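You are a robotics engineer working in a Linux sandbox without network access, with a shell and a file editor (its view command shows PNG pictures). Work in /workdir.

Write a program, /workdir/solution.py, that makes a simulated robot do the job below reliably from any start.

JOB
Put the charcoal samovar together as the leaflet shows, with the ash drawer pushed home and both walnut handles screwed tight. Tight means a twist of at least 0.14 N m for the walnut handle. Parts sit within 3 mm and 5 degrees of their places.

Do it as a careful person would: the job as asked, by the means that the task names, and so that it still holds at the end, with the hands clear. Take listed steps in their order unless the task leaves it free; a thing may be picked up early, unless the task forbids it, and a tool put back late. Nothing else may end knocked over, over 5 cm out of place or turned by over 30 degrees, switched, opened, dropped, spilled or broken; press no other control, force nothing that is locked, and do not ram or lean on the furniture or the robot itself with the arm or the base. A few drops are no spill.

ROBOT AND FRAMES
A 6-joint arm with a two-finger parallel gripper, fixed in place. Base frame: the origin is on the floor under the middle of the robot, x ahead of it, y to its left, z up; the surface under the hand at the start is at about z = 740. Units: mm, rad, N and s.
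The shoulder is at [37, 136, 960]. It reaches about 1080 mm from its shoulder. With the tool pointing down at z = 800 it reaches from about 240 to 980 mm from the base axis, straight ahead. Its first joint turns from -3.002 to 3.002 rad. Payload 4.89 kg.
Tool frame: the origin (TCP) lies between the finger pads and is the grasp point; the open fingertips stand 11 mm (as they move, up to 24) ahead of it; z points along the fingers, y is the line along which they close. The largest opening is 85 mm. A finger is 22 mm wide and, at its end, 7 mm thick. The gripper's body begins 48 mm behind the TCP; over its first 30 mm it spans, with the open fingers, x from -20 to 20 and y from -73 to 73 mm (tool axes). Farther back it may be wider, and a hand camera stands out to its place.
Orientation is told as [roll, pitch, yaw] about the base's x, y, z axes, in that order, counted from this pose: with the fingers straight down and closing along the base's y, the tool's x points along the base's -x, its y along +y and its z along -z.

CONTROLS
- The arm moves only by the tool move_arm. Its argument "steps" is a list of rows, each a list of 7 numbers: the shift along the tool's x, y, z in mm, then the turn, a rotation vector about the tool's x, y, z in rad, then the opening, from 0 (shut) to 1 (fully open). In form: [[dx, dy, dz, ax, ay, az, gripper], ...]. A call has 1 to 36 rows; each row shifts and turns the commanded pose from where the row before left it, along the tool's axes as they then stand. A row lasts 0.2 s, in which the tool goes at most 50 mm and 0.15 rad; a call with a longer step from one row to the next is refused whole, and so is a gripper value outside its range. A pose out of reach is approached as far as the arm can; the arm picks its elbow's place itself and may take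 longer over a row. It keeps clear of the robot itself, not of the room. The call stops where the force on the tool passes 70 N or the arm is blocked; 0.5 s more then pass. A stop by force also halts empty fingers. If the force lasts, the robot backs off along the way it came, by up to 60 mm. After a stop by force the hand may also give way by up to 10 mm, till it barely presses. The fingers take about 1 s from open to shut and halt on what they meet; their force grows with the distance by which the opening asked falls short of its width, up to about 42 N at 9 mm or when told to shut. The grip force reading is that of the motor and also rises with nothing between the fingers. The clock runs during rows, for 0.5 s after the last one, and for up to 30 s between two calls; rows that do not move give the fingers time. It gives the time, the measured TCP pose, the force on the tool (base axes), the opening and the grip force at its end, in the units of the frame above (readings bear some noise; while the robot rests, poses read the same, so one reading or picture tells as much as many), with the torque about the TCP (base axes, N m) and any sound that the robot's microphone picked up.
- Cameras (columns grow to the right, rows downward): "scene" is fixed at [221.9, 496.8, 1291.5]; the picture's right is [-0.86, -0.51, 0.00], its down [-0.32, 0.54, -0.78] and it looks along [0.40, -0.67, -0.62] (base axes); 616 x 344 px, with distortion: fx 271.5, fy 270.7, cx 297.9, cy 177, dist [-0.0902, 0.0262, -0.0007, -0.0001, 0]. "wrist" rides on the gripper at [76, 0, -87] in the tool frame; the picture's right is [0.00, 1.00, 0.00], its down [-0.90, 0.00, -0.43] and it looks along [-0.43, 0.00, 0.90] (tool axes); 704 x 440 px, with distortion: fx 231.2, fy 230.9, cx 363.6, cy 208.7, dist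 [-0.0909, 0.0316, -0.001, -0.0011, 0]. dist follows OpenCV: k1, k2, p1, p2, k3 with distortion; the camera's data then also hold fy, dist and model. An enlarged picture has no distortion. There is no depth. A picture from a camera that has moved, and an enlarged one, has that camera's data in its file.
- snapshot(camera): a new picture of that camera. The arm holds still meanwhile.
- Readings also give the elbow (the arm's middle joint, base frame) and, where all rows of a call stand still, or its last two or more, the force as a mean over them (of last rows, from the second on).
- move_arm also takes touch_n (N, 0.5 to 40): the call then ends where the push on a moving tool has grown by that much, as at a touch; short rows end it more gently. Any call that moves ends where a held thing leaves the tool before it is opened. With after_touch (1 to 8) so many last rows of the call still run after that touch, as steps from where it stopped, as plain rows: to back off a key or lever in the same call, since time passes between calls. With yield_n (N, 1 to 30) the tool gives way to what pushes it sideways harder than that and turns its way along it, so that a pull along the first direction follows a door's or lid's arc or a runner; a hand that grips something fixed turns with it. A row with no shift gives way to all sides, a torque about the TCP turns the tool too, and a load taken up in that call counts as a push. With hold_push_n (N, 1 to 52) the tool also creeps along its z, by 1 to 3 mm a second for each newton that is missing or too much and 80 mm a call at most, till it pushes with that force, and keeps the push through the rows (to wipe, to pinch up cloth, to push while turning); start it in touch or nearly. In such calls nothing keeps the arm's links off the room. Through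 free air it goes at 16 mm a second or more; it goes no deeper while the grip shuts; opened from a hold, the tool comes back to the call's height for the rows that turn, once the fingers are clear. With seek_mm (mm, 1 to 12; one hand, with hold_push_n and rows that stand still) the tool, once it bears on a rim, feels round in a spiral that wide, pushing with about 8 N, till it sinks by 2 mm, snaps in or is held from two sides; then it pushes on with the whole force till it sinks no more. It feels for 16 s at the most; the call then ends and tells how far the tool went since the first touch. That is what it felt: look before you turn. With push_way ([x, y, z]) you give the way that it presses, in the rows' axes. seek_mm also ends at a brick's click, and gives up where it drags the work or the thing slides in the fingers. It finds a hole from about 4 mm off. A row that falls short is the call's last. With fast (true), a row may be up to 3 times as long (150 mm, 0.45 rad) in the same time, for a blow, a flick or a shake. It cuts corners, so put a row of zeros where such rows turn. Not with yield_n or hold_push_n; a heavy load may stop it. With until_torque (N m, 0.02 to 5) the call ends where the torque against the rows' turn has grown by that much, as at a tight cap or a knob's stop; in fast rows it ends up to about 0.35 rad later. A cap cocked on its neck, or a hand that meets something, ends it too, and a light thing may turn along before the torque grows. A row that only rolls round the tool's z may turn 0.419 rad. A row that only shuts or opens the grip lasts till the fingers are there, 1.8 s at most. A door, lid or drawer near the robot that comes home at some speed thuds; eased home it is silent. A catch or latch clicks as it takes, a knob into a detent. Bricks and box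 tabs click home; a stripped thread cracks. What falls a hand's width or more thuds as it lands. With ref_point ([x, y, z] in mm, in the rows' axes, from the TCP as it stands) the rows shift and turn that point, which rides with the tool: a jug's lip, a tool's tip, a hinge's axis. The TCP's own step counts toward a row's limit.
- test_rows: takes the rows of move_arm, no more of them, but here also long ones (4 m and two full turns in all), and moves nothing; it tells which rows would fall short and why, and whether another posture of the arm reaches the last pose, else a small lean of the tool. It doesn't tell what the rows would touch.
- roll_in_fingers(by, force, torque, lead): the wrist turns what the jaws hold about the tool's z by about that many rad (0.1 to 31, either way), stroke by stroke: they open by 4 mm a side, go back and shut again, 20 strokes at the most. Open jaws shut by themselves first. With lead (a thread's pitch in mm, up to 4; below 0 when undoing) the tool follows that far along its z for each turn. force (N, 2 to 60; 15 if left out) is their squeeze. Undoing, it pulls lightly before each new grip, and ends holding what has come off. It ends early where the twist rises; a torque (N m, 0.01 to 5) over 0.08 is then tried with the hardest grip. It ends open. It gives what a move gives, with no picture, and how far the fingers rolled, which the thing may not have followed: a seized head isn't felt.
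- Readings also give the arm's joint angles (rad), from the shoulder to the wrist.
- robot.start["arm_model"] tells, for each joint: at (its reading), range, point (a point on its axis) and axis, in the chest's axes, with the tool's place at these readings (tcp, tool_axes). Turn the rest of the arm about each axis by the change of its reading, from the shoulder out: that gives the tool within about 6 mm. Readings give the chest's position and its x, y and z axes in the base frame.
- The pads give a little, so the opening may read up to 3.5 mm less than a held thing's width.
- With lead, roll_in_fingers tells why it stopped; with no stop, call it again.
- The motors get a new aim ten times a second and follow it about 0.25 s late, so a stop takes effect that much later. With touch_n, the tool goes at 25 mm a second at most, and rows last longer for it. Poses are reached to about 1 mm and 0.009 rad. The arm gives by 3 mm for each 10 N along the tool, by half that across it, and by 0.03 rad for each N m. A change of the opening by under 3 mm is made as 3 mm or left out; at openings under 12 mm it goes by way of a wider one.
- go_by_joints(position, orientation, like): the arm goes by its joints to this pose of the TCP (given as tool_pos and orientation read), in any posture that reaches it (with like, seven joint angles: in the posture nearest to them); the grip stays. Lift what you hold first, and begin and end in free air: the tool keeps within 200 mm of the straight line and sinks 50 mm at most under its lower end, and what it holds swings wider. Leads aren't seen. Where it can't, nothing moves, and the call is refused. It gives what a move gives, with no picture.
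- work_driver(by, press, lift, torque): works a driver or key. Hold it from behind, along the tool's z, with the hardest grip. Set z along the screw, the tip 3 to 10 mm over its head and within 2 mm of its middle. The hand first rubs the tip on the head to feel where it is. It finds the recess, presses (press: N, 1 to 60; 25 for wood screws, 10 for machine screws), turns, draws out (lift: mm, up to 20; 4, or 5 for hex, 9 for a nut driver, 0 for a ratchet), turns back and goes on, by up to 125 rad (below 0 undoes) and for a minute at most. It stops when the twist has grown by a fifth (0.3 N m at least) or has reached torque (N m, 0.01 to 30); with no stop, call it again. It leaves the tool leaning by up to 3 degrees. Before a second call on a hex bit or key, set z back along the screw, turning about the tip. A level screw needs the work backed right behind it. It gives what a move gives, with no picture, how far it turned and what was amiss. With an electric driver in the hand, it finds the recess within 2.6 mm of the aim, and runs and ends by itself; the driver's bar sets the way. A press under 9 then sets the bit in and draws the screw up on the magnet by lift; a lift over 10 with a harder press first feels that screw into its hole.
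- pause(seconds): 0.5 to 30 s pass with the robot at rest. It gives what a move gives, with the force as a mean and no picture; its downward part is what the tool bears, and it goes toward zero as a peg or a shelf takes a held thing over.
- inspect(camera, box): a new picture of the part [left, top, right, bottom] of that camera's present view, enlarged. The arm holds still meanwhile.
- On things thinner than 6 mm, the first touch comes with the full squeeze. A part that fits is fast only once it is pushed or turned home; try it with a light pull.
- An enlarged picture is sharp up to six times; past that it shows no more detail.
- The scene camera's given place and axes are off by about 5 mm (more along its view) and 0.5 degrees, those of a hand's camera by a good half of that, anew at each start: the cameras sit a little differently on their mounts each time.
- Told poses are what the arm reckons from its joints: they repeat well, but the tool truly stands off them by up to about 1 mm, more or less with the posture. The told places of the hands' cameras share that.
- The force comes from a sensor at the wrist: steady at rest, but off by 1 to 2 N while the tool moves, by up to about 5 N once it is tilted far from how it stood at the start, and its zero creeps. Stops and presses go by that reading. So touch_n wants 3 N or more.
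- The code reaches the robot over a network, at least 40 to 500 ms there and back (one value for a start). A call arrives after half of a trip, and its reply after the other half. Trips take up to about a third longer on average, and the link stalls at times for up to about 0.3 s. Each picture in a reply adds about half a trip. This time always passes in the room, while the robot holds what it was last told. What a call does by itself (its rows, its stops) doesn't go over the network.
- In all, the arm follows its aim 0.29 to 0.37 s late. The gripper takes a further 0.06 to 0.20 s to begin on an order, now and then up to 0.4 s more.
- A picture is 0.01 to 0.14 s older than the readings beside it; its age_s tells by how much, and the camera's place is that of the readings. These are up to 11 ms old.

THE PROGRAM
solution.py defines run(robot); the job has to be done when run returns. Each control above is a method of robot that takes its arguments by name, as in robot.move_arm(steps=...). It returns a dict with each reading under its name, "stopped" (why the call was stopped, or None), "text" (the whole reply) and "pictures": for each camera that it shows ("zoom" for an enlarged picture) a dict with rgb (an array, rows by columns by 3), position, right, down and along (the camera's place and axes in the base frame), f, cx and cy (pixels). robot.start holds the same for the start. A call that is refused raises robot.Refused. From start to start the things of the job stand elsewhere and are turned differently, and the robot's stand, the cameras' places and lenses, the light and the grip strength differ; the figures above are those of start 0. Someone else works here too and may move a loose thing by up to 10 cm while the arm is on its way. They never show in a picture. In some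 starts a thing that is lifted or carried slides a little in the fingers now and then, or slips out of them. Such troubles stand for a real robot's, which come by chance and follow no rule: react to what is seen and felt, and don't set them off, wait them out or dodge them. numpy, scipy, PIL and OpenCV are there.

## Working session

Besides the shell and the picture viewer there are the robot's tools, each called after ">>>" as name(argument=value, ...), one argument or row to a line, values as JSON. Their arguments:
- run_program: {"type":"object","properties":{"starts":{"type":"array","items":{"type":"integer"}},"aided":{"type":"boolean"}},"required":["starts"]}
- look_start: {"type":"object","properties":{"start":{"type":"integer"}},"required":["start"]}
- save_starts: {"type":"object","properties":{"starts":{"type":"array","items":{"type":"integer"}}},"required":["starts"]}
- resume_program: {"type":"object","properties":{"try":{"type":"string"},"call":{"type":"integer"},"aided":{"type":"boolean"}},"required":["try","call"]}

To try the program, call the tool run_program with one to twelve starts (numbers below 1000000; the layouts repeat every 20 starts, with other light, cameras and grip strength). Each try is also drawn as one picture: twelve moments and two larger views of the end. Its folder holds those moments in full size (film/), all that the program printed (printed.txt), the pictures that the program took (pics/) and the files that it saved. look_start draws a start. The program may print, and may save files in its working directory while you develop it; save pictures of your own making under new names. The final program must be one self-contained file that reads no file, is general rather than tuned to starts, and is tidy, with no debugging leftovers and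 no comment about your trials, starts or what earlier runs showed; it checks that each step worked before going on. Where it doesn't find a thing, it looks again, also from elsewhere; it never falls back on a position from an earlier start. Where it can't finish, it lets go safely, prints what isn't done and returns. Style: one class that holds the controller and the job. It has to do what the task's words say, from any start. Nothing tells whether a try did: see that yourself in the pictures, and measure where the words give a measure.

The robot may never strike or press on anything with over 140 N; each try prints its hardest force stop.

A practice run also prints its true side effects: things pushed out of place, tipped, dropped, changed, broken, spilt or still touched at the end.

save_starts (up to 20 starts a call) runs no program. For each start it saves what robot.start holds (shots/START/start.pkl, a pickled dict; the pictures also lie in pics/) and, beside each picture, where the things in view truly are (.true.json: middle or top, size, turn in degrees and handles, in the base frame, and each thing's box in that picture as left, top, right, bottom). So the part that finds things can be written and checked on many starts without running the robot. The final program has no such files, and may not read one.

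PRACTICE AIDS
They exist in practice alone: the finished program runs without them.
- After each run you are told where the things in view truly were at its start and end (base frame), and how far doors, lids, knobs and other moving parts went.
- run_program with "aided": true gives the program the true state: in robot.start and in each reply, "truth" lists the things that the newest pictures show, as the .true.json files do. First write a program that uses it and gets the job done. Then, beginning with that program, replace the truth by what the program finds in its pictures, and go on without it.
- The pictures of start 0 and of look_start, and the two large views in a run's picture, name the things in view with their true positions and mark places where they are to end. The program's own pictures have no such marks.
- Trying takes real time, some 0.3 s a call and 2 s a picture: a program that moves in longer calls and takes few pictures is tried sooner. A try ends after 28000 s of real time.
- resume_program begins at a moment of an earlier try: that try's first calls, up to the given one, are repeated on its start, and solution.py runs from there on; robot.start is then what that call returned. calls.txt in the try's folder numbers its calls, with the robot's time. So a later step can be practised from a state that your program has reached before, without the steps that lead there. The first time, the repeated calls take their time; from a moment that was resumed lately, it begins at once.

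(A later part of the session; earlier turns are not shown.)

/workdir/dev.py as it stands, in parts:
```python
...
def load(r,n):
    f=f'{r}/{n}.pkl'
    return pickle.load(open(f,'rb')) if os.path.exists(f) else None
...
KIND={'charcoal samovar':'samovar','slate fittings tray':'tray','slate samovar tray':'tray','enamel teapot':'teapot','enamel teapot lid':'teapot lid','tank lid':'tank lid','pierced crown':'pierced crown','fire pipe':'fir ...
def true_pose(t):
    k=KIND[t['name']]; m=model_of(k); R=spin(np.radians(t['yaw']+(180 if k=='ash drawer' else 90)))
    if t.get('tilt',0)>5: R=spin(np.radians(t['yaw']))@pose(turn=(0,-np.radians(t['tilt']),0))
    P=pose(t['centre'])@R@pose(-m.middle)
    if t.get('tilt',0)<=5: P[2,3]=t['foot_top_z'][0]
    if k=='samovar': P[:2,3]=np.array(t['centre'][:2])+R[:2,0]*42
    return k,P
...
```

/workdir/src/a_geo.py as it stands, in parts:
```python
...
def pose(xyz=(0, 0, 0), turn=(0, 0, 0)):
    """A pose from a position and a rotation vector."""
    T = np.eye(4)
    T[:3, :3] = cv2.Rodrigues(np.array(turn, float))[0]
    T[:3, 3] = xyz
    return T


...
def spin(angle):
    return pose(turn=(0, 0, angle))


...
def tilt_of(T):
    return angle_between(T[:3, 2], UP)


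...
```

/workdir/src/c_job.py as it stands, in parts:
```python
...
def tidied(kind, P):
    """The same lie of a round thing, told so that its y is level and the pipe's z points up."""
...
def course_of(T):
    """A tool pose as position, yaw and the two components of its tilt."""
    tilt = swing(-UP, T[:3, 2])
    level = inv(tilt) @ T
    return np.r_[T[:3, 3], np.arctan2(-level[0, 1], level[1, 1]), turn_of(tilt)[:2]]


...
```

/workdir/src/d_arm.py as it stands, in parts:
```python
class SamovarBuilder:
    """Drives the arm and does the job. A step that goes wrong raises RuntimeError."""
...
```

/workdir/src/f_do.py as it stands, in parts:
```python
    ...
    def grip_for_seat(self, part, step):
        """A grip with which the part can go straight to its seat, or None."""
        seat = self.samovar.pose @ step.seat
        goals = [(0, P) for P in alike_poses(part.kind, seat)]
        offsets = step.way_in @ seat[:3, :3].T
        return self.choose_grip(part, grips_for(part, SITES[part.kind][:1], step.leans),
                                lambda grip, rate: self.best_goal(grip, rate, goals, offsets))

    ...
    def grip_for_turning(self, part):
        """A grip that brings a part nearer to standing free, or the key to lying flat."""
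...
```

```bash
cd /workdir; cat src/f_do.py; cat dev.py
```

```text
    # ----- choosing grips ----------------------------------------------------------------------

    def rater(self, part):
        """A function that rates a pose of the hand round a part: low is good, inf won't do."""
        others = self.obstacles(part)
        top_at = self.height_map(self.table, part)

        def rate(grip, T, offsets=()):
            if PI - tilt_of(T) > STEEPEST + 0.01:
                return np.inf
            for gap in (grip.width, grip.opening):
                corners = apply(T, hand_of(gap).whole.corners)
                if np.min(corners[:, 2] - self.floor_at(corners)) < 1.2:
                    return np.inf
            near = others[norm(others - apply(T, (0, 0, -60)), axis=1) < 190]
            near = near[norm(apply(inv(T), near) * (0.8, 1, 0.5) - (16, 0, -35), axis=1) < 125]
            room = 99
            poses = [(grip.opening, T), (grip.width, T), (grip.opening, T @ pose((0, 0, -25))),
                     (grip.opening, T @ BACK)] + [(grip.width, pose(d) @ T) for d in offsets]
            for gap, at in poses:
                room = min(room, hand_clearance(gap, at, near))
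                if room < 1.5:
                    return np.inf
            for at in (T @ BACK, pose((0, 0, 70)) @ T, T):
                joints = self.joints_for(at)
                if joints is None:
                    return np.inf
            wrist = self.wrist_points(joints)
            if np.min(wrist[:, 2] - top_at(wrist)) < 5:
                return np.inf
            return 3 * max(1 - room / 10, 0) ** 2

        return rate

    def choose_grip(self, part, grips, rate_goal):
        """The best grip that suits both the part's place and a goal that rate_goal offers."""
        rate = self.rater(part)
        best, lowest = None, np.inf
        for grip in grips:
            if grip.cost >= lowest:
                break
            cost = grip.cost + rate(grip, part.pose @ grip.tool)
            if cost >= lowest or hand_clearance(grip.width + 5, grip.tool, part.model.cloud) < 0:
                continue
            room = hand_clearance(grip.opening, grip.tool, part.model.cloud)
            if room < 2.5:
                continue
            more, grip.goal = rate_goal(grip, rate)
            cost += more + 3 * max(1 - room / 10, 0) ** 2
            if cost < lowest:
                best, lowest = grip, cost
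        return best

    @staticmethod
    def best_goal(grip, rate, goals, offsets=()):
        """Of (cost, pose) goals for a part, the one that is best with the hand counted in."""
        goals = [(cost + 0.5 * abs(course_of(P @ grip.tool)[3]), P) for cost, P in goals]
        best = (np.inf, None)
        for cost, P in sorted(goals, key=lambda goal: goal[0]):
            if cost >= best[0]:
                break
            best = min(best, (cost + rate(grip, P @ grip.tool, offsets), P), key=lambda g: g[0])
        return best

    def grip_for_seat(self, part, step):
        """A grip with which the part can go straight to its seat, or None."""
        seat = self.samovar.pose @ step.seat
        goals = [(0, P) for P in alike_poses(part.kind, seat)]
        offsets = step.way_in @ seat[:3, :3].T
        return self.choose_grip(part, grips_for(part, SITES[part.kind][:1], step.leans),
                                lambda grip, rate: self.best_goal(grip, rate, goals, offsets))

    def free_spots(self, part):
        """The roomiest places on the trays for a part, as (cost, point)."""
        others = self.obstacles(part)[::3, :2]
        grid = np.array([(x, y, 4) for x, y in product(range(-90, 91, 15), repeat=2)])
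        spots = np.concatenate([apply(tray.pose, grid) for tray in self.trays
                                if tray.pose is not None] + [[middle_of(part)]])
        room = cdist(spots[:, :2], others).min(1) - part.model.radius
        costs = (np.maximum(1 - room / 45, 0) ** 2
                 + norm(spots[:, :2] - middle_of(part)[:2], axis=1) / 500)
        chosen = []
        for k in np.argsort(costs):
            if len(chosen) < 3 and all(norm(spots[k] - spot) > 50 for _, spot in chosen):
                if not chosen or room[k] > 5:
                    chosen.append((costs[k], spots[k]))
        return chosen

    def rested_at(self, part, turn, spot):
        """A part's pose when it is turned so and just touches the floor at a spot."""
        corners = apply(turn, part.model.corners)
        middle = apply(turn, part.model.middle)
        return pose((*(spot[:2] - middle[:2]), self.floor_at(spot) - corners[:, 2].min())) @ turn

    def grip_for_turning(self, part):
        """A grip that brings a part nearer to standing free, or the key to lying flat."""
        spots = self.free_spots(part)
        axis = UP
        if part.kind == 'tap key':
            axis = np.array([np.copysign(1, part.pose[2, 0]), 0, 0])
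        tilt = angle_between(part.pose[:3, :3] @ axis, UP)
        rights_itself = part.kind not in ('fire pipe', 'walnut handle')
        aims = [0] + [0.7] * int(rights_itself and tilt > 1) + [PI / 2] * int(tilt > 1.8) + [tilt]
        for aim in aims:
            def rate_goal(grip, rate):
                T = part.pose @ grip.tool
                level = pointing(0) @ inv(grip.tool)
                level[:3, 3] = 0
                now = angle_between(level[:3, :3] @ axis, UP)
                if abs(now - aim) > STEEPEST:
                    return np.inf, None
                turn = swing(level[:3, :3] @ axis, UP, 1 - aim / max(now, 1e-6)) @ level
                goals = [(cost + drop / 8 + abs(now - aim) + 0.2 * (PI - tilt_of(T)),
                          pose((0, 0, drop)) @ self.rested_at(part, spin(yaw) @ turn, spot))
                         for (cost, spot), yaw, drop in
                         product(spots, np.arange(8) * PI / 4, (0, 8, 16) if aim else (0,))]
                return self.best_goal(grip, rate, goals)

            grips = grips_for(part, SITES[part.kind][::-1], (-PI, 0, PI), lean_cost=0)
            grips = [grip for grip in grips if abs(
                angle_between(-grip.tool[:3, 2], axis) - aim) <= STEEPEST]
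            grip = self.choose_grip(part, grips, rate_goal)
            if grip:
                return grip
        raise RuntimeError(f'there is no room to grip the {part.kind}')

    # ----- handling parts ----------------------------------------------------------------------

    def pick(self, part, grip):
        """Look once more from close by, and take the part."""
        planned = part.pose
        self.opening = grip.opening
        self.travel(planned @ grip.tool @ BACK)
        view = self.picture(middle_of(part) + (part.model.radius + 25) * np.r_[np.eye(3),
                                                                               -np.eye(3)])
        self.review(view)
        if part.state != 'loose':
            raise RuntimeError(f'the {part.kind} is no longer there')
        part.pose = nearest_alike(part.kind, part.pose, planned)
        T = part.pose @ grip.tool
        change = inv(planned @ grip.tool) @ T
        if norm(change[:3, 3]) > 10 or norm(turn_of(change)) > 0.25:
            raise RuntimeError(f'the {part.kind} lies otherwise than it seemed')
        corners = apply(T, hand_of(grip.width).whole.corners)
        T[2, 3] += max(1.2 - np.min(corners[:, 2] - self.floor_at(corners)), 0)
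        self.move([T @ BACK, T @ pose((0, 0, -35))], pace=10)
        self.move([T], pace=5, touch=6)
        if norm(self.tool[:3, 3] - T[:3, 3]) < 3:
            self.set_opening(0)
        if not -4 < self.reading['finger_gap'] - grip.width < 3:
            self.set_opening(grip.opening)
            self.move([self.aim @ BACK], pace=8)
            raise RuntimeError(f'the fingers missed the {part.kind}')
        if part.kind == 'tap key' and self.stands(part):
            self.holder.pose, self.holder.state = part.pose, 'loose'
        self.in_hand = inv(self.tool) @ part.pose
        self.in_hand[1, 3] -= apply(self.in_hand, grip.point)[1]
        self.held, self.grip, part.state = part, grip, 'held'

    def measure_in_hand(self, view):
        """See how the held part sits in the fingers, where it may have slid or swung."""
        part, tool = self.held, self.tool
        expected = part.pose
        twist = 0.06 if part.kind == 'teapot' else 0.01
        spreads = (1.5, 0.3, 1.0, 0.01, 0.05, twist)
        part.pose = refit(part, [view], spreads, (4, 2, 1, 0.7, 0.7), tool)
        fit = judge(view, part, view.colours)
        if fit.edges < 0.62:
            pivot, screens = apply(expected, self.grip.point), screen_triangles(view, part)
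            trials = [pose(tool[:3, 2] * slid) @ about(pivot, pose(turn=tool[:3, 1] * swung))
                      @ expected for slid, swung in product((0, 5, 10), np.arange(-5, 6) * 0.1)]
            other = new_thing(part.kind, max(
                trials, key=lambda P: slide(view, view.colours, part.model, P, screens, 2)[0]))
            view.screens = [other if thing is part else thing for thing in view.screens]
            other.pose = refit(other, [view], spreads, (4, 2, 1, 0.7, 0.7), tool)
            other_fit = judge(view, other, view.colours)
            view.screens = [part if thing is other else thing for thing in view.screens]
            if other_fit.edges > fit.edges + 0.04:
                part.pose, fit = other.pose, other_fit
        if fit.edges < 0.4:
            part.pose = expected
            raise RuntimeError(f'the {part.kind} sits askew in the fingers')
        self.in_hand = inv(tool) @ part.pose

    def tool_for(self, goal):
        """The tool pose that brings the held part to a goal."""
        return nearest_alike(self.held.kind, goal, self.held.pose) @ inv(self.in_hand)

    def release(self):
        """Open the fingers and draw the hand straight back."""
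        part, self.held = self.held, None
        part.state, part.views = 'loose', []
        self.set_opening(self.grip.opening)
        self.move([self.aim @ BACK] * 2, pace=8)

    def set_down(self, goal):
        """Put the held part down on a free place."""
        above = pose((0, 0, 22))
        self.travel(above @ goal @ inv(self.in_hand))
        self.measure_in_hand(self.picture(apply(self.held.pose, self.held.model.corners)))
        T = self.tool_for(goal)
        self.move([above @ T], pace=8)
        self.move([pose((0, 0, -4)) @ T], pace=3, touch=4)
        self.release()

    def give_up_hold(self):
        """After a mishap: put down what is still in the fingers, or note where it fell."""
        part = self.held
        if part is None:
            return
        try:
            self.move([self.aim] * 3)
            self.move([pose((0, 0, 25)) @ self.aim], pace=5, touch=10)
            spot = self.free_spots(part)[0][1]
            turn = pose(-part.pose[:3, 3]) @ part.pose
            T = self.rested_at(part, turn, spot) @ inv(self.in_hand)
            self.travel(pose((0, 0, 25)) @ T)
            self.move([pose((0, 0, -10)) @ T], pace=4, touch=4)
            self.release()
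        except RuntimeError:
            self.held = None
            self.set_opening(self.grip.opening)
            part.pose = self.rested_at(part, pose(-part.pose[:3, 3]) @ part.pose, middle_of(part))
        part.state = 'missing'

    def seat_of(self, step):
        """Where a part belongs, going by the part that it sits on."""
        seat = self.samovar.pose @ step.seat
        for below in self.parts:
            if below.kind == step.sits_on and below.state == 'seated':
                level = (seat[2, 3] - below.pose[2, 3]) / below.pose[2, 2]
                seat[:2, 3] = apply(below.pose, (0, 0, level))[:2]
        return seat

    def check_samovar(self, view, least_shift):
        """Refine the samovar's pose from a picture; tells whether it is where it should be."""
        samovar, before = self.samovar, self.samovar.pose
        samovar.pose = refit(samovar, [view], (3, 3, 0.2, 0.001, 0.001, 0.02), (5, 2, 1.2, 1, 1))
        fit = judge(view, samovar, view.colours)
        found, samovar.pose = samovar.pose, before
        if fit.shown > 0.1 and fit.edges < 0.45:
            return False
        if fit.shown > 0.1 and norm(found[:3, 3] - before[:3, 3]) >= least_shift:
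            self.shift_samovar(found)
        return True

    def line_up(self, step):
        """Hold the part before its seat, true to what the camera shows of both."""
        part = self.held
        for _ in range(4):
            seat = self.seat_of(step)
            offsets = step.way_in @ seat[:3, :3].T
            around = seat[:3, 3] + 70 * np.r_[np.eye(3)[:2], -np.eye(3)[:2]]
            view = self.picture(np.r_[apply(part.pose, part.model.corners), around])
            self.measure_in_hand(view)
            if not self.check_samovar(view, 1.3 if step.sits_on else 0):
                return False
            T = pose(offsets[-1]) @ self.tool_for(self.seat_of(step))
            change = inv(self.tool) @ T
            self.move([self.aim @ change] * 2, pace=5)
            if norm(change[:3, 3]) < 3 and norm(turn_of(change)) < 0.04:
                break
        return True

    def push_home(self, step, depth_left):
        """Push the held part in till depth_left remains, feeling round where it catches."""
        seat = self.seat_of(step)
        way = -seat[:3, :3] @ step.way_in[-1] / norm(step.way_in[-1])
        idle = np.array(self.reading['contact_force'])

        def across(vector):
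            return vector - way * (vector @ way)

        def short():
            return (seat[:3, 3] - self.held.pose[:3, 3]) @ way - depth_left

        for push in (5, 10, 10):
            self.move([pose(way * (short() + 4)) @ self.aim], pace=3, touch=push)
            if short() < 1.5 and (push > 5 or depth_left):
                return True
            aside = across(self.reading['contact_force'] - idle)
            if short() >= 1.5 and norm(aside) > 1.5:
                self.move([pose(aside / norm(aside) * 0.6) @ self.aim])
        rows = [[0, 0, 0, 0, 0, 0, 0]] * 4
        self.take_reply(self.robot.move_arm(steps=rows, hold_push_n=10, seek_mm=4,
                                            push_way=(self.tool[:3, :3].T @ way).tolist()))
        self.move([pose(way * (short() + 4)) @ self.aim], pace=3, touch=5)
        return short() < 2.5

    def screw_tight(self):
        """Turn the held handle down its stud till it takes the twist."""
        part, self.held = self.held, None
        rolled = 0.0
        for _ in range(6):
            self.take_reply(self.robot.roll_in_fingers(by=31, force=15, torque=TIGHT, lead=1.0))
            rolled += self.reading.get('fingers rolled', 0)
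            if self.reading['stopped']:
                break
        self.held = part
        part.pose = pose((0, 0, -STUD_TOUCH)) @ part.pose
        return 'rose to the torque' in str(self.reading['stopped'])

    def is_seated(self, view, part, step):
        """Whether a picture shows a part on its seat; its pose is refined on the way."""
        seat = self.seat_of(step)
        part.pose = nearest_alike(part.kind, seat, part.pose)
        part.pose = refit(part, [view], (2, 2, 0.4, 0.01, 0.01, 0.05), (4, 2, 1.2, 1, 1))
        fit = judge(view, part, view.colours)
        off = inv(nearest_alike(part.kind, seat, part.pose)) @ part.pose
        return fit.edges > 0.45 and norm(off[:3, 3]) < 2.8 and norm(turn_of(off)) < 0.08

    def put_on(self, step):
        """Carry the held part to its seat, fit it, let go and see that it sits."""
        part = self.held
        screwed = part.kind == 'walnut handle'
        goal = inv(self.samovar.pose) @ self.grip.goal
        offsets = step.way_in @ step.seat[:3, :3].T
        for _ in range(3):
            way = [self.samovar.pose @ pose(d) @ goal @ inv(self.in_hand) for d in offsets]
            self.travel(way[0])
            if len(way) > 1:
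                self.feel_way(way[1:] + way[-1:])
            if not self.line_up(step):
                self.move(way[::-1], pace=8)
                self.find_samovar(self.samovar.pose[:3, 3])
                continue
            start = self.aim
            if self.push_home(step, STUD_TOUCH if screwed else 0):
                break
            self.move([start] + way[::-1], pace=5)
        else:
            raise RuntimeError(f'the {part.kind} does not go in')
        tight = not screwed or self.screw_tight()
        self.release()
        view = self.picture(middle_of(part) + (part.model.radius + 50) * np.r_[np.eye(3),
                                                                               -np.eye(3)])
        self.check_samovar(view, 0)
        if not self.is_seated(view, part, step) or not tight:
            part.state = 'missing'
            raise RuntimeError(f'the {part.kind} does not sit right')
        part.state, step.part = 'seated', part

    # ----- the job -----------------------------------------------------------------------------

    def do_step(self, step):
        """Fit one part, first turning or moving it where it cannot be taken as it lies."""
        for _ in range(9):
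            try:
                part = self.find(step.kind)
                grip = self.grip_for_seat(part, step)
                if grip:
                    self.pick(part, grip)
                    self.put_on(step)
                    return
                grip = self.grip_for_turning(part)
                self.pick(part, grip)
                self.set_down(grip.goal)
            except (RuntimeError, self.robot.Refused) as trouble:
                print(f'Once more: {trouble}.')
                self.give_up_hold()
        raise LookupError(f'the {step.kind} could not be fitted')

    def run(self):
        try:
            self.survey()
            for step in self.steps:
                self.do_step(step)
            self.look_at(middle_of(self.samovar) + (0, 0, 70), 380, 190, 0, -0.75)
        except (LookupError, RuntimeError, self.robot.Refused) as trouble:
            print(f'Stopped: {trouble}.')
            self.give_up_hold()
        left = [step.kind for step in self.steps if step.part is None]
        print('Not done: ' + ', '.join(left) + '.' if left else 'The samovar is put together.')


def run(robot):
    SamovarBuilder(robot).run()
import os
os.environ['OMP_NUM_THREADS']=os.environ['OPENBLAS_NUM_THREADS']='1'
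import pickle,json,glob,sys,os
sys.path.insert(0,'/workdir')
from PIL import Image
exec(''.join(open(f).read() for f in sorted(glob.glob('/workdir/src/*.py'))))
def cam_of(p):
    C=np.eye(4); u,_,vt=np.linalg.svd(np.c_[p['right'],p['down'],p['along']]); C[:3,:3]=u@vt; C[:3,3]=p['position']; return C
def tool_of(pos,o):
    T=np.eye(4); T[:3,:3]=Rotation.from_euler('xyz',o).as_matrix(); T=T@pointing(0); T[:3,3]=pos; return T
def Th(kind,P): return SimpleNamespace(kind=kind,model=model_of(kind),pose=P)
def draw(view,items,im=None,count=900):
    im=np.ascontiguousarray(view.image.clip(0,255).astype(np.uint8)) if im is None else im
    for k,t in enumerate(items):
        _,uv,_,_=outline(view,t.model,inv(view.camera)@t.pose,screen_triangles(view,t),count)
        for u in uv: cv2.circle(im,(int(u[0]*16),int(u[1]*16)),12,[(0,255,0),(255,0,255),(0,255,255),(255,255,0)][k%4],-1,cv2.LINE_AA,4)
    return im
def sheet(ims,cols,out='/workdir/m.png',sc=1,rot=True):
    ims=[i[::-1,::-1] if rot else i for i in ims]
    h=max(i.shape[0] for i in ims); w=max(i.shape[1] for i in ims)
    ims=[np.pad(i,((0,h-i.shape[0]),(0,w-i.shape[1]),(0,0))) for i in ims]; ims+=[ims[0]*0]*(-len(ims)%cols)
    I=Image.fromarray(np.vstack([np.hstack(ims[i:i+cols]) for i in range(0,len(ims),cols)])); I.resize((int(I.width*sc),int(I.height*sc)),Image.LANCZOS).save(out)
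RUNS=sorted(glob.glob('/workdir/runs/01[12]_*'))
def load(r,n):
    f=f'{r}/{n}.pkl'
    return pickle.load(open(f,'rb')) if os.path.exists(f) else None
def truth_of(r):
    out={}
    for f in sorted(glob.glob(r+'/*.pkl')):
        p=pickle.load(open(f,'rb'))
        for t in (p.get('truth') or []) if isinstance(p,dict) else []: out[(t['name'],tuple(t['centre']))]=t
    return list(out.values())
def view_of(p,H=np.eye(4),g=np.ones(3)):
    T=tool_of(*p['tool'][:2]); return make_view(p,cam_of(p)@H,g,[SimpleNamespace(kind='hand',model=hand_of(min(85,round(p['tool'][2]))).in_view,pose=T)])
def calib(views,A,model=None):
    m=model or model_of('samovar'); n=len(views)
    def placing(x):
        H=pose(x[:3],x[3:6]); P=A@pose(x[6:9],(0,0,x[9]))
        return [inv(v.camera@H@pose(j[:3],j[3:]))@P for v,j in zip(views,x[10:].reshape(-1,6))]
    x=adjust([(v,m,screen_triangles(v)) for v in views],placing,[3]*3+[.006]*3+[10,10,1.5,.05]+([.4]*3+[.0007]*3)*n,[8,4,2,1.5,1,1,1],count=700)
    return pose(x[:3],x[3:6]),A@pose(x[6:9],(0,0,x[9])),x
KIND={'charcoal samovar':'samovar','slate fittings tray':'tray','slate samovar tray':'tray','enamel teapot':'teapot','enamel teapot lid':'teapot lid','tank lid':'tank lid','pierced crown':'pierced crown','fire pipe':'fire pipe','drip bowl':'drip bowl','ash drawer':'ash drawer','tap key':'tap key','walnut handle':'walnut handle'}
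def true_pose(t):
    k=KIND[t['name']]; m=model_of(k); R=spin(np.radians(t['yaw']+(180 if k=='ash drawer' else 90)))
    if t.get('tilt',0)>5: R=spin(np.radians(t['yaw']))@pose(turn=(0,-np.radians(t['tilt']),0))
    P=pose(t['centre'])@R@pose(-m.middle)
    if t.get('tilt',0)<=5: P[2,3]=t['foot_top_z'][0]
    if k=='samovar': P[:2,3]=np.array(t['centre'][:2])+R[:2,0]*42
    return k,P
def scene_of(r):
    out=[]
    for t in truth_of(r):
        if t['name'] in KIND:
            k,P=true_pose(t)
            if not any(k==a and norm(P[:3,3]-Q[:3,3])<8 for a,Q in out): out.append((k,P))
    return out
```

```bash
cd /workdir; ls shots/0 shots/0/pics; python - <<'E'
import pickle,json
s=pickle.load(open('shots/0/start.pkl','rb'))
print(s.keys()); print(s['arm_model']); 
print({k:v for k,v in s['pictures']['wrist'].items() if k!='rgb'})
print(json.load(open([f for f in __import__('glob').glob('shots/0/pics/*scene*.true.json')][0])))
E
cat tab.py; head -30 tab.txt; cat runs/010_start3/printed.txt | head -80
```

```text
shots/0:
pics
start.pkl

shots/0/pics:
000_scene.json
000_scene.png
000_scene.true.json
000_wrist.json
000_wrist.png
000_wrist.true.json
dict_keys(['stopped', 'text', 'clock', 'tool_pos', 'orientation', 'contact_force', 'wrist_torque', 'finger_gap', 'finger_force', 'joint angles', 'elbow', 'chest position', 'chest axes', 'pictures', 'arm_model'])
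{'at': [0.16528, -0.09058, 0.0, 1.70693, 1.61827, 1.57132, 0.16441], 'range': [[-2.96706, 2.96706], [-1.65806, 1.95477], [0.0, 0.0], [0.03491, 2.86234], [-1.15192, 4.76475], [-2.96706, 2.96706], [-3.05433, 3.05433]], 'point': [[60.0, 0.0, 0.0], [37.3, 136.1, 0.0], [37.3, 136.1, 0.0], [20.9, 0.6, 423.3], [407.2, 65.0, 405.4], [386.3, 190.3, 405.4], [485.1, 206.7, 305.6]], 'axis': [[0.0, 0.0, 1.0], [-0.1646, 0.9864, 0.0], [0.0, 0.0, 0.0], [-0.1646, 0.9864, 0.0], [0.1646, -0.9864, 0.0], [-0.9864, -0.1646, -0.0019], [0.0019, -0.0002, -1.0]], 'slides': [False, False, False, False, False, False, False], 'tcp': [485.4, 206.7, 163.6], 'tool_axes': [[-1.0, -0.001, -0.0019], [-0.001, 1.0, -0.0002], [0.0019, -0.0002, -1.0]]}
{'position': array([ 408.6,  207.3, 1209.7]), 'right': array([-1.e-04,  1.e+00, -0.e+00]), 'down': array([9.016e-01, 1.000e-04, 4.326e-01]), 'along': array([ 0.4326,  0.    , -0.9016]), 'f': 231.2, 'cx': 363.6, 'cy': 208.7, 'fy': 230.9, 'dist': array([-0.0909,  0.0316, -0.001 , -0.0011,  0.    ]), 'model': 'radial', 'age_s': 0.042}
{'time_s': 0.0, 'things': [{'name': 'ash drawer', 'centre': [418.0, -296.0, 756.0], 'size': [124.0, 33.0, 24.0], 'yaw': -95.0, 'tilt': 0, 'foot_top_z': [744.0, 768.0], 'box': [353, 148, 373, 170]}, {'name': 'drip bowl', 'centre': [405.0, 360.0, 758.0], 'size': [56.0, 53.0, 28.0], 'yaw': -91.0, 'tilt': 0, 'foot_top_z': [744.0, 772.0], 'box': [236, 305, 266, 337]}, {'name': 'fire pipe', 'centre': [571.0, -385.0, 811.0], 'size': [36.0, 36.0, 135.0], 'yaw': -95.0, 'tilt': 0, 'foot_top_z': [744.0, 879.0], 'box': [330, 104, 343, 140]}, {'name': 'tank lid', 'centre': [534.0, 321.0, 765.0], 'size': [138.0, 135.0, 42.0], 'yaw': -91.0, 'tilt': 0, 'foot_top_z': [744.0, 786.0], 'box': [184, 251, 248, 309]}, {'name': 'pierced crown', 'centre': [582.0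, -235.0, 761.0], 'size': [61.0, 61.0, 34.0], 'yaw': -95.0, 'tilt': 0, 'foot_top_z': [744.0, 778.0], 'box': [307, 143, 324, 159]}, {'name': 'enamel teapot', 'centre': [417.0, 222.0, 778.0], 'size': [131.0, 82.0, 68.0], 'yaw': -91.0, 'tilt': 0, 'foot_top_z': [744.0, 812.0], 'box': [266, 240, 303, 284]}, {'name': 'enamel teapot lid', 'centre': [548.0, 188.0, 759.0], 'size': [52.0, 52.0, 30.0], 'yaw': -91.0, 'tilt': 0, 'foot_top_z': [744.0, 774.0], 'box': [239, 227, 259, 244]}, {'name': 'tap key', 'centre': [490.0, -388.0, 772.0], 'size': [32.0, 18.0, 55.0], 'yaw': -95.0, 'tilt': 0, 'foot_top_z': [744.0, 799.0], 'box': [352, 131, 358, 139]}, {'name': 'walnut handle', 'centre': [504.0, -224.0, 766.0], 'size': [27.0, 27.0, 44.0], 'yaw': 85.0, 'tilt': 0, 'foot_top_z': [744.0, 788.0], 'box': [330, 151, 338, 164]}, {'name': 'walnut handle', 'centre': [468.0, -275.0, 757.0], 'size': [27.0, 27.0, 44.0], 'yaw': -83.0, 'tilt': 90, 'foot_top_z': [744.0, 771.0], 'box': [344, 150, 353, 162]}, {'name': 'slate samovar tray', 'centre': [489.0, 274.0, 747.0], 'size': [260.0, 250.0, 14.0], 'yaw': -91.0, 'tilt': 0, 'foot_top_z': [740.0, 754.0], 'box': [164, 215, 320, 356]}, {'name': 'charcoal samovar', 'centre': [651.0, -20.0, 815.0], 'size': [240.0, 225.0, 150.0], 'yaw': -90.0, 'tilt': 0, 'foot_top_z': [740.0, 890.0], 'box': [222, 127, 306, 206]}]}
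import json,pickle,numpy as np
from PIL import Image
for s in range(20):
    d=pickle.load(open(f'shots/{s}/start.pkl','rb'))
    T={}
    for c in ['scene','wrist']:
        for t in json.load(open(f'shots/{s}/pics/000_{c}.true.json'))['things']:
            T[(t['name'],tuple(t['centre']))]=t
    print('--',s,d['tool_pos'],d['orientation'],d['pictures']['scene']['position'], d['chest position'], d['arm_model']['point'][0])
    for k,t in T.items(): print('   ',t['name'],t['centre'],t['size'],t['yaw'],t['tilt'],t['foot_top_z'])
for c in ['scene','wrist']:
  for h in range(2):
    ims=[pickle.load(open(f'shots/{s}/start.pkl','rb'))['pictures'][c]['rgb'] for s in range(h*10,h*10+10)]
    ims+= [ims[0]*0]*2
    Image.fromarray(np.vstack([np.hstack(ims[i*3:i*3+3]) for i in range(4)])).save(f'm_{c}{h}.png')
-- 0 [485.4, 206.6, 1123.5] [0.0, -0.002, 0.002] [ 221.9  496.8 1291.5] [0.2, 0.1, 960.1] [60.0, 0.0, 0.0]
    ash drawer [418.0, -296.0, 756.0] [124.0, 33.0, 24.0] -95.0 0 [744.0, 768.0]
    drip bowl [405.0, 360.0, 758.0] [56.0, 53.0, 28.0] -91.0 0 [744.0, 772.0]
    fire pipe [571.0, -385.0, 811.0] [36.0, 36.0, 135.0] -95.0 0 [744.0, 879.0]
    tank lid [534.0, 321.0, 765.0] [138.0, 135.0, 42.0] -91.0 0 [744.0, 786.0]
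    pierced crown [582.0, -235.0, 761.0] [61.0, 61.0, 34.0] -95.0 0 [744.0, 778.0]
    enamel teapot [417.0, 222.0, 778.0] [131.0, 82.0, 68.0] -91.0 0 [744.0, 812.0]
    enamel teapot lid [548.0, 188.0, 759.0] [52.0, 52.0, 30.0] -91.0 0 [744.0, 774.0]
    tap key [490.0, -388.0, 772.0] [32.0, 18.0, 55.0] -95.0 0 [744.0, 799.0]
    walnut handle [504.0, -224.0, 766.0] [27.0, 27.0, 44.0] 85.0 0 [744.0, 788.0]
    walnut handle [468.0, -275.0, 757.0] [27.0, 27.0, 44.0] -83.0 90 [744.0, 771.0]
    slate samovar tray [489.0, 274.0, 747.0] [260.0, 250.0, 14.0] -91.0 0 [740.0, 754.0]
    charcoal samovar [651.0, -20.0, 815.0] [240.0, 225.0, 150.0] -90.0 0 [740.0, 890.0]
-- 1 [477.3, 196.1, 1067.8] [0.0, 0.0, 0.0] [ 221.7  498.3 1291.9] [-0.0, 0.0, 960.0] [60.0, 0.0, 0.0]
    ash drawer [370.0, -259.0, 756.0] [124.0, 33.0, 24.0] -90.0 0 [744.0, 768.0]
    drip bowl [360.0, 399.0, 758.0] [56.0, 53.0, 28.0] -90.0 0 [744.0, 772.0]
    fire pipe [530.0, -335.0, 811.0] [36.0, 36.0, 135.0] -90.0 0 [744.0, 879.0]
    tank lid [489.0, 362.0, 765.0] [138.0, 135.0, 42.0] -90.0 0 [744.0, 786.0]
    pierced crown [528.0, -185.0, 761.0] [61.0, 61.0, 34.0] -90.0 0 [744.0, 778.0]
    enamel teapot [372.0, 262.0, 778.0] [131.0, 82.0, 68.0] -90.0 0 [744.0, 812.0]
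    enamel teapot lid [504.0, 229.0, 759.0] [52.0, 52.0, 30.0] -90.0 0 [744.0, 774.0]
    tap key [450.0, -345.0, 772.0] [32.0, 18.0, 55.0] -90.0 0 [744.0, 799.0]
    walnut handle [450.0, -180.0, 766.0] [27.0, 27.0, 44.0] 90.0 0 [744.0, 788.0]
    walnut handle [419.0, -250.0, 757.0] [27.0, 27.0, 44.0] -168.0 90 [744.0, 771.0]
    slate samovar tray [444.0, 314.0, 747.0] [260.0, 250.0, 14.0] -90.0 0 [740.0, 754.0]
    charcoal samovar [601.0, 30.0, 815.0] [240.0, 225.0, 150.0] -90.0 0 [740.0, 890.0]
-- 2 [470.6, -220.5, 1074.9] [0.0, 0.002, 0.002] [  52.   647.6 1452.7] [0.2, 0.1, 959.9] [60.0, 0.0, 0.0]
    ash drawer [570.0, -359.0, 756.0] [124.0, 33.0, 24.0] -90.0 0 [744.0, 768.0]
    drip bowl [565.0, 305.0, 758.0] [56.0, 53.0, 28.0] -90.0 0 [744.0, 772.0]
    fire pipe [730.0, -435.0, 811.0] [36.0, 36.0, 135.0] -90.0 0 [744.0, 879.0]
drawer down 9.4 [519.7, -464.7, 772.4] [0.0, -0.442, 1.569] [0.5, -1.1, 0.7] [0.09, 0.07, 0.05] 37.2 0.1  
drawer grip 11.4 [519.8, -464.7, 772.3] [0.0, -0.442, 1.569] [0.7, -1.0, 0.6] [0.11, 0.09, 0.06] 16.0 26.8  
drawer lift 13.2 [519.6, -464.4, 822.0] [0.0, -0.442, 1.569] [0.6, -0.8, -0.8] [0.1, 0.08, 0.04] 16.0 27.1  
at 21.1 [675.6, -237.4, 780.3] [-0.002, -0.445, 0.785] [-0.7, -1.3, 4.2] [0.12, 0.01, 0.07] 16.0 26.6  
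in 24.7 [716.9, -196.4, 780.7] [-0.002, -0.441, 0.785] [-1.2, -0.6, 4.6] [-0.08, 0.05, 0.01] 16.0 26.9  
home 27.1 [724.3, -188.9, 780.6] [-0.002, -0.436, 0.786] [-12.1, -10.1, 5.5] [-0.01, -0.03, 0.05] 16.0 27.3  
[ 724.2276618  -188.6723382   778.31978601] ow: [285.8, -154.0, 1286.0]
joints allow a turn about the tool's z of: [4.363, -1.571]
chest position: [-0.2, -0.2, 960.0]
chest axes: [[1.0, 0.0, 0.0004], [0.0, 1.0, 0.0002], [-0.0004, -0.0002, 1.0]]
bowl down 41.8 [513.9, 270.8, 776.1] [0.0, -0.602, -0.004] [-1.3, 0.0, 2.3] [-0.02, 0.06, 0.02] 78.0 0.0  
bowl grip 43.8 [513.8, 270.7, 776.2] [0.0, -0.602, -0.004] [-1.5, -0.2, 2.2] [0.0, 0.02, 0.04] 55.5 26.0  
bowl lift 45.6 [513.8, 270.8, 826.0] [0.0, -0.602, -0.004] [-0.6, -0.1, 0.4] [-0.01, 0.04, 0.01] 55.5 26.9  
over 55.5 [659.2, -119.3, 791.0] [0.003, -0.6, -0.001] [-1.3, -0.5, 1.6] [0.01, 0.04, 0.05] 55.5 26.4  
set 57.9 [659.4, -119.7, 784.4] [0.002, -0.602, -0.002] [-0.2, 0.2, 2.3] [-0.04, 0.03, 0.04] 55.5 26.4 stopped in row 7: the force on the tool  
[ 659.64328603 -119.6         781.19178778]
key down 71.3 [599.1, -494.5, 798.3] [0.0, -0.197, 0.004] [0.2, 0.3, 1.7] [-0.06, 0.08, 0.01] 54.5 0.0  
key grip 73.3 [599.1, -494.5, 798.3] [0.0, -0.199, 0.004] [-0.1, 0.2, 2.2] [-0.06, 0.05, 0.0] 32.0 26.5  
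key lift 75.2 [599.1, -494.3, 848.2] [0.0, -0.197, 0.004] [0.1, 0.4, 0.5] [-0.07, 0.04, -0.03] 32.0 26.9  
set 86.8 [694.8, -119.5, 869.4] [-0.002, -0.204, 0.004] [-0.5, -0.4, 1.2] [0.03, -0.11, 0.01] 32.0 26.5 stopped in row 20: the force on the tool 
[ 694.303793   -119.6         869.78075315]
hup down 99.1 [599.8, -329.0, 789.2] [0.0, 0.007, -0.002] [0.0, -0.7, 0.2] [0.09, 0.0, -0.01] 50.8 0.0  
hup grip 101.1 [599.7, -329.1, 789.2] [0.0, 0.007, -0.002] [0.1, -0.7, 0.9] [0.08, 0.03, 0.0] 26.8 26.7  
hup lift 102.9 [600.0, -329.0, 839.2] [0.007, 0.009, -0.002] [-0.5, -0.8, -0.4] [0.11, -0.07, -0.02] 26.8 26.8  
set 111.6 [792.7, -227.7, 909.6] [0.004, 0.007, -0.002] [-0.1, -0.4, 0.6] [-0.02, -0.02, -0.01] 26.8 26.3 stopped in row 11: the force on the tool 
[ 793.3        -227.6         903.48803143]
roll 178.4 [793.3, -227.9, 907.3] [-0.005, 0.004, -3.129] [-0.3, -0.3, 0.5] [0.04, -0.05, 0.01] 40.8 0.1  
chest position: [0.1, 0.0, 960.0]
chest axes: [[1.0, 0.0, 0.0], [0.0, 1.0, 0.0], [0.0, 0.0, 1.0]]
fingers rolled: 18.85
strokes: 7
roll 242.7 [792.8, -227.5, 906.4] [0.01, 0.011, -3.122] [-0.2, -0.7, 0.4] [0.08, -0.04, 0.0] 40.8 0.0  
hest position: [0.1, 0.0, 960.0]
chest axes: [[1.0, 0.0, 0.0], [0.0, 1.0, 0.0], [0.0, 0.0, 1.0]]
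fingers rolled: 15.708
strokes: 6
roll 277.3 [793.2, -227.7, 906.1] [-0.004, -0.007, -0.11] [-0.3, 0.5, 0.9] [-0.09, -0.04, -0.01] 40.5 0.1 the twist at the wrist rose to the torqu 
], [0.0, 1.0, 0.0], [0.0, 0.0, 1.0]]
fingers rolled: 3.159
strokes: 4
stopped: the twist at the wrist rose to the torque asked for
pipe down 289.4 [680.8, -484.8, 879.5] [0.002, 0.002, 0.002] [-0.8, -1.2, 0.1] [0.15, -0.12, 0.02] 58.5 0.1  
pipe grip 291.4 [680.8, -484.8, 879.5] [0.0, 0.002, 0.002] [-0.2, -1.0, 0.2] [0.13, -0.03, 0.02] 36.0 26.4  
pipe lift 293.2 [680.5, -484.8, 929.8] [0.0, 0.0, 0.002] [-0.1, -0.9, -2.0] [0.12, -0.03, -0.01] 36.0 26.4  
pipe set 304.4 [792.9, -119.7, 937.5] [0.0, 0.0, 0.002] [-0.5, -0.3, 0.6] [0.01, -0.1, 0.01] 36.0 26.6 stopped in row 18: the force on the tool 
[ 793.3        -119.6         939.67861839]
pipe set2 305.8 [792.9, -119.7, 937.5] [0.0, 0.0, 0.002] [-1.8, 0.3, 6.5] [0.0, -0.07, 0.01] 36.0 26.4  
lid down 318.7 [648.9, 226.2, 789.7] [0.0, 0.0, 0.002] [0.1, -0.9, 1.3] [0.11, 0.0, 0.01] 74.5 0.1  
lid grip 320.7 [648.8, 226.2, 789.7] [0.0, 0.0, 0.002] [0.4, -1.8, 1.1] [0.16, 0.02, 0.01] 52.0 26.4  
lid lift 322.5 [649.0, 226.2, 839.6] [0.0, 0.0, 0.002] [-0.6, -0.3, -2.0] [0.03, -0.11, 0.0] 52.0 26.5  
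lid set 335.3 [793.9, -119.7, 932.2] [0.002, -0.003, 0.002] [2.4, 0.9, -0.9] [0.04, -0.13, 0.02] 51.5 26.7 stopped in row 26: the force on the tool 
[ 793.3        -119.6         929.53999702]
lid set2 336.7 [793.5, -119.8, 930.3] [0.0, -0.002, 0.002] [0.4, 0.2, 1.8] [0.33, -0.26, -0.02] 51.5 26.2  
crown down 349.6 [684.6, -397.3, 781.2] [0.002, -0.002, 0.002] [-0.1, -0.2, 1.3] [0.01, -0.02, 0.0] 82.5 0.0  
crown grip 351.6 [684.5, -397.2, 781.4] [0.0, -0.002, 0.002] [-0.4, -0.2, 0.7] [-0.01, -0.06, 0.01] 60.8 26.8  
crown lift 353.5 [684.5, -397.1, 831.1] [0.002, -0.002, 0.002] [-0.3, 0.3, -1.8] [-0.06, -0.05, 0.0] 60.8 26.5  
crown set 362.8 [793.1, -120.0, 963.3] [0.0, 0.003, 0.002] [-0.3, 0.1, 0.2] [0.0, -0.12, 0.01] 60.8 26.3 stopped in row 12: the force on the tool 
[ 793.3        -119.6         963.69546641]
crown set2 364.2 [793.1, -120.0, 963.3] [0.0, 0.003, 0.002] [-1.2, -0.2, 6.5] [0.13, -0.07, 0.02] 60.8 26.3  
pot down 377.9 [526.9, 132.6, 820.5] [-0.003, 0.0, -0.056] [-0.5, -0.4, 0.0] [0.03, -0.08, 0.03] 73.2 0.1  
pot grip 379.9 [526.9, 132.7, 820.5] [-0.003, -0.002, -0.056] [-0.9, -0.5, 0.2] [0.03, -0.13, 0.03] 52.5 26.9  
STOP stopped in row 5: the held thing left the tool; the commanded pose is now the measured one 381.7 [526.3, 132.8, 870.4] [-0.003, -0.002, -0.056] [-0.6, -0.1, -0.2] [-0.01, -0.1, 0.0] 40.0 1.5 stopped in row 5: the held thing left th 
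pot lift 381.7 [526.3, 132.8, 870.4] [-0.003, -0.002, -0.056] [-0.6, -0.1, -0.2] [-0.01, -0.1, 0.0] 40.0 1.5 stopped in row 5: the held thing left th 
pot set 392.3 [794.0, -119.3, 1006.6] [0.0, 0.0, -0.005] [0.0, -0.1, -0.2] [-0.01, 0.0, 0.02] 0.0 19.3  
[ 793.3        -119.6        1022.52210746]
pot set2 393.7 [793.9, -119.1, 1003.6] [0.0, 0.0, -0.005] [-1.0, -0.6, 0.7] [0.05, -0.15, 0.02] 0.0 19.7  
cap down 407.4 [657.1, 92.3, 786.3] [0.0, 0.0, 0.002] [-0.7, -0.6, -0.1] [0.08, -0.11, 0.0] 37.5 0.1  
cap grip 409.6 [657.1, 92.3, 786.2] [0.0, 0.0, 0.002] [-0.8, -0.5, 0.5] [0.07, -0.11, 0.0] 15.5 26.8  
cap lift 411.4 [657.0, 92.5, 836.6] [0.0, 0.002, 0.002] [-0.9, 0.4, -1.0] [-0.07, -0.14, 0.0] 15.5 26.2  
cap set 421.3 [793.7, -119.6, 1035.9] [0.0, 0.0, 0.002] [-0.6, -0.4, -0.4] [0.04, -0.09, 0.01] 15.2 27.1  
[ 793.3        -119.6        1051.01465962]
cap set2 422.7 [793.8, -119.4, 1032.8] [0.0, 0.0, 0.002] [-1.1, 0.1, 0.1] [-0.03, -0.16, 0.01] 15.2 26.9  
675.9563331604004
```

```bash
cd /workdir; cat > plan.py <<'E'
exec(open('/workdir/dev.py').read())
import time
def layout(s):
    T={}
    for c in ['scene','wrist']:
        for t in json.load(open(f'/workdir/shots/{s}/pics/000_{c}.true.json'))['things']: T[(t['name'],tuple(t['centre']))]=t
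    return [true_pose(t) for t in T.values() if t['name'] in KIND]
def builder(s):
    st=pickle.load(open(f'/workdir/shots/{s}/start.pkl','rb'))
    b=SamovarBuilder(SimpleNamespace(start=st,Refused=KeyError))
    L=layout(s)
    for k,P in L:
        t=next(t for t in [b.samovar,*b.trays,*b.parts] if t.kind==k and t.pose is None)
        t.pose=tidied(k,P); t.state='loose'
        if k=='tap key': b.holder.pose=P; b.holder.state='loose'
    if b.trays[1].pose is None:
        pipe=next(p for p in b.parts if p.kind=='fire pipe'); d=next(p for p in b.parts if p.kind=='ash drawer')
        R=d.pose@spin(-PI/2); R[:3,3]=pipe.pose[:3,3]; b.trays[1].pose=R@pose((-80,80,-4)); b.trays[1].state='loose'
    return b
def show(g,part):
    a=course_of(part.pose@g.tool); c=course_of(g.goal@g.tool)
    return f'cost {g.cost:.2f} open {g.opening} pick yaw {a[3]:.2f} tilt {a[4:].round(2)} -> yaw {c[3]:.2f} tilt {c[4:].round(2)}'
if __name__=='__main__':
  for s in map(int,sys.argv[1:]):
    b=builder(s); print('== layout',s,[p.kind for p in b.parts if p.pose is None])
    for step in b.steps:
        ps=sorted([p for p in b.parts if p.kind==step.kind and p.state=='loose'],key=lambda p:tilt_of(p.pose))
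        if not ps: print('  no',step.kind); continue
        part=ps[0]
        for it in range(4):
            t=time.time(); g=b.grip_for_seat(part,step)
            if g:
                print(f'  {step.kind:14s} {time.time()-t:.1f}s',show(g,part)); part.pose=g.goal; part.state='seated'; break
            t1=time.time()
            try: g=b.grip_for_turning(part)
            except RuntimeError as e: print('  FAIL',step.kind,e); break
            print(f'  {step.kind:14s} TURN {t1-t:.1f}s {time.time()-t1:.1f}s',show(g,part),'tilt after %.2f'%tilt_of(g.goal),'moved',(g.goal[:3,3]-part.pose[:3,3]).round()); part.pose=tidied(part.kind,g.goal)
E
python plan.py 0 1 2>&1 | tail -40
```

```text
== layout 0 []
  ash drawer     2.0s cost 0.82 open 38 pick yaw 1.48 tilt [ 0.47 -0.04] -> yaw 0.79 tilt [ 0.33 -0.33]
  drip bowl      6.7s cost 0.69 open 78 pick yaw 0.26 tilt [ 0.12 -0.46] -> yaw -0.00 tilt [-0.   -0.47]
  tap key        0.3s cost 0.03 open 54 pick yaw -0.09 tilt [-0.01 -0.16] -> yaw -0.00 tilt [ 0.   -0.16]
  walnut handle  4.7s cost 0.00 open 49 pick yaw -0.00 tilt [0. 0.] -> yaw 0.79 tilt [0. 0.]
  walnut handle  TURN 0.1s 1.3s cost 0.83 open 49 pick yaw -1.45 tilt [-0.78 -0.1 ] -> yaw 0.00 tilt [0.   0.79] tilt after 0.00 moved [ -3.  22. -13.]
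  walnut handle  4.5s cost 0.00 open 49 pick yaw -0.00 tilt [0. 0.] -> yaw 0.79 tilt [0. 0.]
  fire pipe      0.3s cost 0.00 open 58 pick yaw -0.00 tilt [0. 0.] -> yaw -0.00 tilt [0. 0.]
  tank lid       1.0s cost 0.00 open 74 pick yaw -0.00 tilt [0. 0.] -> yaw -0.00 tilt [0. 0.]
  pierced crown  0.3s cost 0.00 open 82 pick yaw -0.00 tilt [0. 0.] -> yaw -0.00 tilt [0. 0.]
  teapot         0.2s cost 0.01 open 74 pick yaw -0.02 tilt [0. 0.] -> yaw -0.00 tilt [0. 0.]
  teapot lid     1.3s cost 0.00 open 38 pick yaw -0.00 tilt [0. 0.] -> yaw -0.00 tilt [0. 0.]
== layout 1 []
  ash drawer     1.9s cost 0.85 open 38 pick yaw 1.57 tilt [ 0.47 -0.  ] -> yaw 0.79 tilt [ 0.33 -0.33]
  drip bowl      14.7s cost 0.69 open 78 pick yaw 0.26 tilt [ 0.12 -0.46] -> yaw -0.00 tilt [-0.   -0.47]
  tap key        0.2s cost 0.00 open 54 pick yaw -0.00 tilt [ 0.   -0.16] -> yaw -0.00 tilt [ 0.   -0.16]
  walnut handle  4.1s cost 0.00 open 49 pick yaw -0.00 tilt [0. 0.] -> yaw 0.79 tilt [0. 0.]
  walnut handle  TURN 0.1s 1.4s cost 0.81 open 49 pick yaw 0.21 tilt [-0.16  0.77] -> yaw -0.00 tilt [ 0.   -0.79] tilt after 0.00 moved [ 68. -15. -13.]
  walnut handle  3.1s cost 0.00 open 49 pick yaw -0.00 tilt [0. 0.] -> yaw 0.79 tilt [0. 0.]
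  fire pipe      0.2s cost 0.00 open 58 pick yaw -0.00 tilt [0. 0.] -> yaw -0.00 tilt [0. 0.]
  tank lid       0.9s cost 0.00 open 74 pick yaw -0.00 tilt [0. 0.] -> yaw -0.00 tilt [0. 0.]
  pierced crown  0.2s cost 0.00 open 82 pick yaw -0.00 tilt [0. 0.] -> yaw -0.00 tilt [0. 0.]
  teapot         0.2s cost 0.00 open 74 pick yaw -0.00 tilt [0. 0.] -> yaw -0.00 tilt [0. 0.]
  teapot lid     1.1s cost 0.00 open 38 pick yaw -0.00 tilt [0. 0.] -> yaw -0.00 tilt [0. 0.]
```

```bash
cd /workdir; (python plan.py 2 3 4 5 6 7 8 9 10 > p1.txt 2>&1 &  python plan.py 11 12 13 14 15 16 17 18 19 > p2.txt 2>&1; wait); cat p1.txt p2.txt | grep -E "==|TURN|FAIL|no |Error|bowl|drawer" | cut -c1-170
```

```text
== layout 2 []
ValueError: matmul: Input operand 0 does not have enough dimensions (has 0, gufunc core with signature (n?,k),(k,m?)->(n?,m?) requires 1)
== layout 11 []
ValueError: matmul: Input operand 0 does not have enough dimensions (has 0, gufunc core with signature (n?,k),(k,m?)->(n?,m?) requires 1)
```

```bash
cd /workdir; cat p1.txt; sed -n 27,42p tab.txt
```

```text
== layout 2 []
Traceback (most recent call last):
  File "/workdir/plan.py", line 31, in <module>
    t=time.time(); g=b.grip_for_seat(part,step)
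                     ~~~~~~~~~~~~~~~^^^^^^^^^^^
  File "<string>", line 1199, in grip_for_seat
ValueError: matmul: Input operand 0 does not have enough dimensions (has 0, gufunc core with signature (n?,k),(k,m?)->(n?,m?) requires 1)
-- 2 [470.6, -220.5, 1074.9] [0.0, 0.002, 0.002] [  52.   647.6 1452.7] [0.2, 0.1, 959.9] [60.0, 0.0, 0.0]
    ash drawer [570.0, -359.0, 756.0] [124.0, 33.0, 24.0] -90.0 0 [744.0, 768.0]
    drip bowl [565.0, 305.0, 758.0] [56.0, 53.0, 28.0] -90.0 0 [744.0, 772.0]
    fire pipe [730.0, -435.0, 811.0] [36.0, 36.0, 135.0] -90.0 0 [744.0, 879.0]
    tank lid [694.0, 268.0, 765.0] [138.0, 135.0, 42.0] -90.0 0 [744.0, 786.0]
    pierced crown [728.0, -285.0, 761.0] [61.0, 61.0, 34.0] -90.0 0 [744.0, 778.0]
    enamel teapot [578.0, 168.0, 778.0] [131.0, 82.0, 68.0] -90.0 0 [744.0, 812.0]
    enamel teapot lid [710.0, 135.0, 759.0] [52.0, 52.0, 30.0] -90.0 0 [744.0, 774.0]
    tap key [650.0, -445.0, 772.0] [32.0, 18.0, 55.0] -90.0 0 [744.0, 799.0]
    walnut handle [650.0, -280.0, 766.0] [27.0, 27.0, 44.0] 90.0 0 [744.0, 788.0]
    walnut handle [618.0, -385.0, 757.0] [27.0, 27.0, 44.0] 94.0 90 [744.0, 771.0]
    slate fittings tray [650.0, -360.0, 752.0] [260.0, 250.0, 24.0] -90.0 0 [740.0, 764.0]
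-- 3 [581.6, -8.5, 1074.8] [0.0, 0.0, 0.002] [ 402.6 -648.7 1293.1] [0.1, 0.0, 960.0] [60.0, 0.0, 0.0]
    ash drawer [520.0, -409.0, 756.0] [124.0, 33.0, 24.0] -90.0 0 [744.0, 768.0]
    drip bowl [521.0, 270.0, 758.0] [56.0, 53.0, 28.0] -93.0 0 [744.0, 772.0]
    fire pipe [680.0, -485.0, 811.0] [36.0, 36.0, 135.0] -90.0 0 [744.0, 879.0]
```

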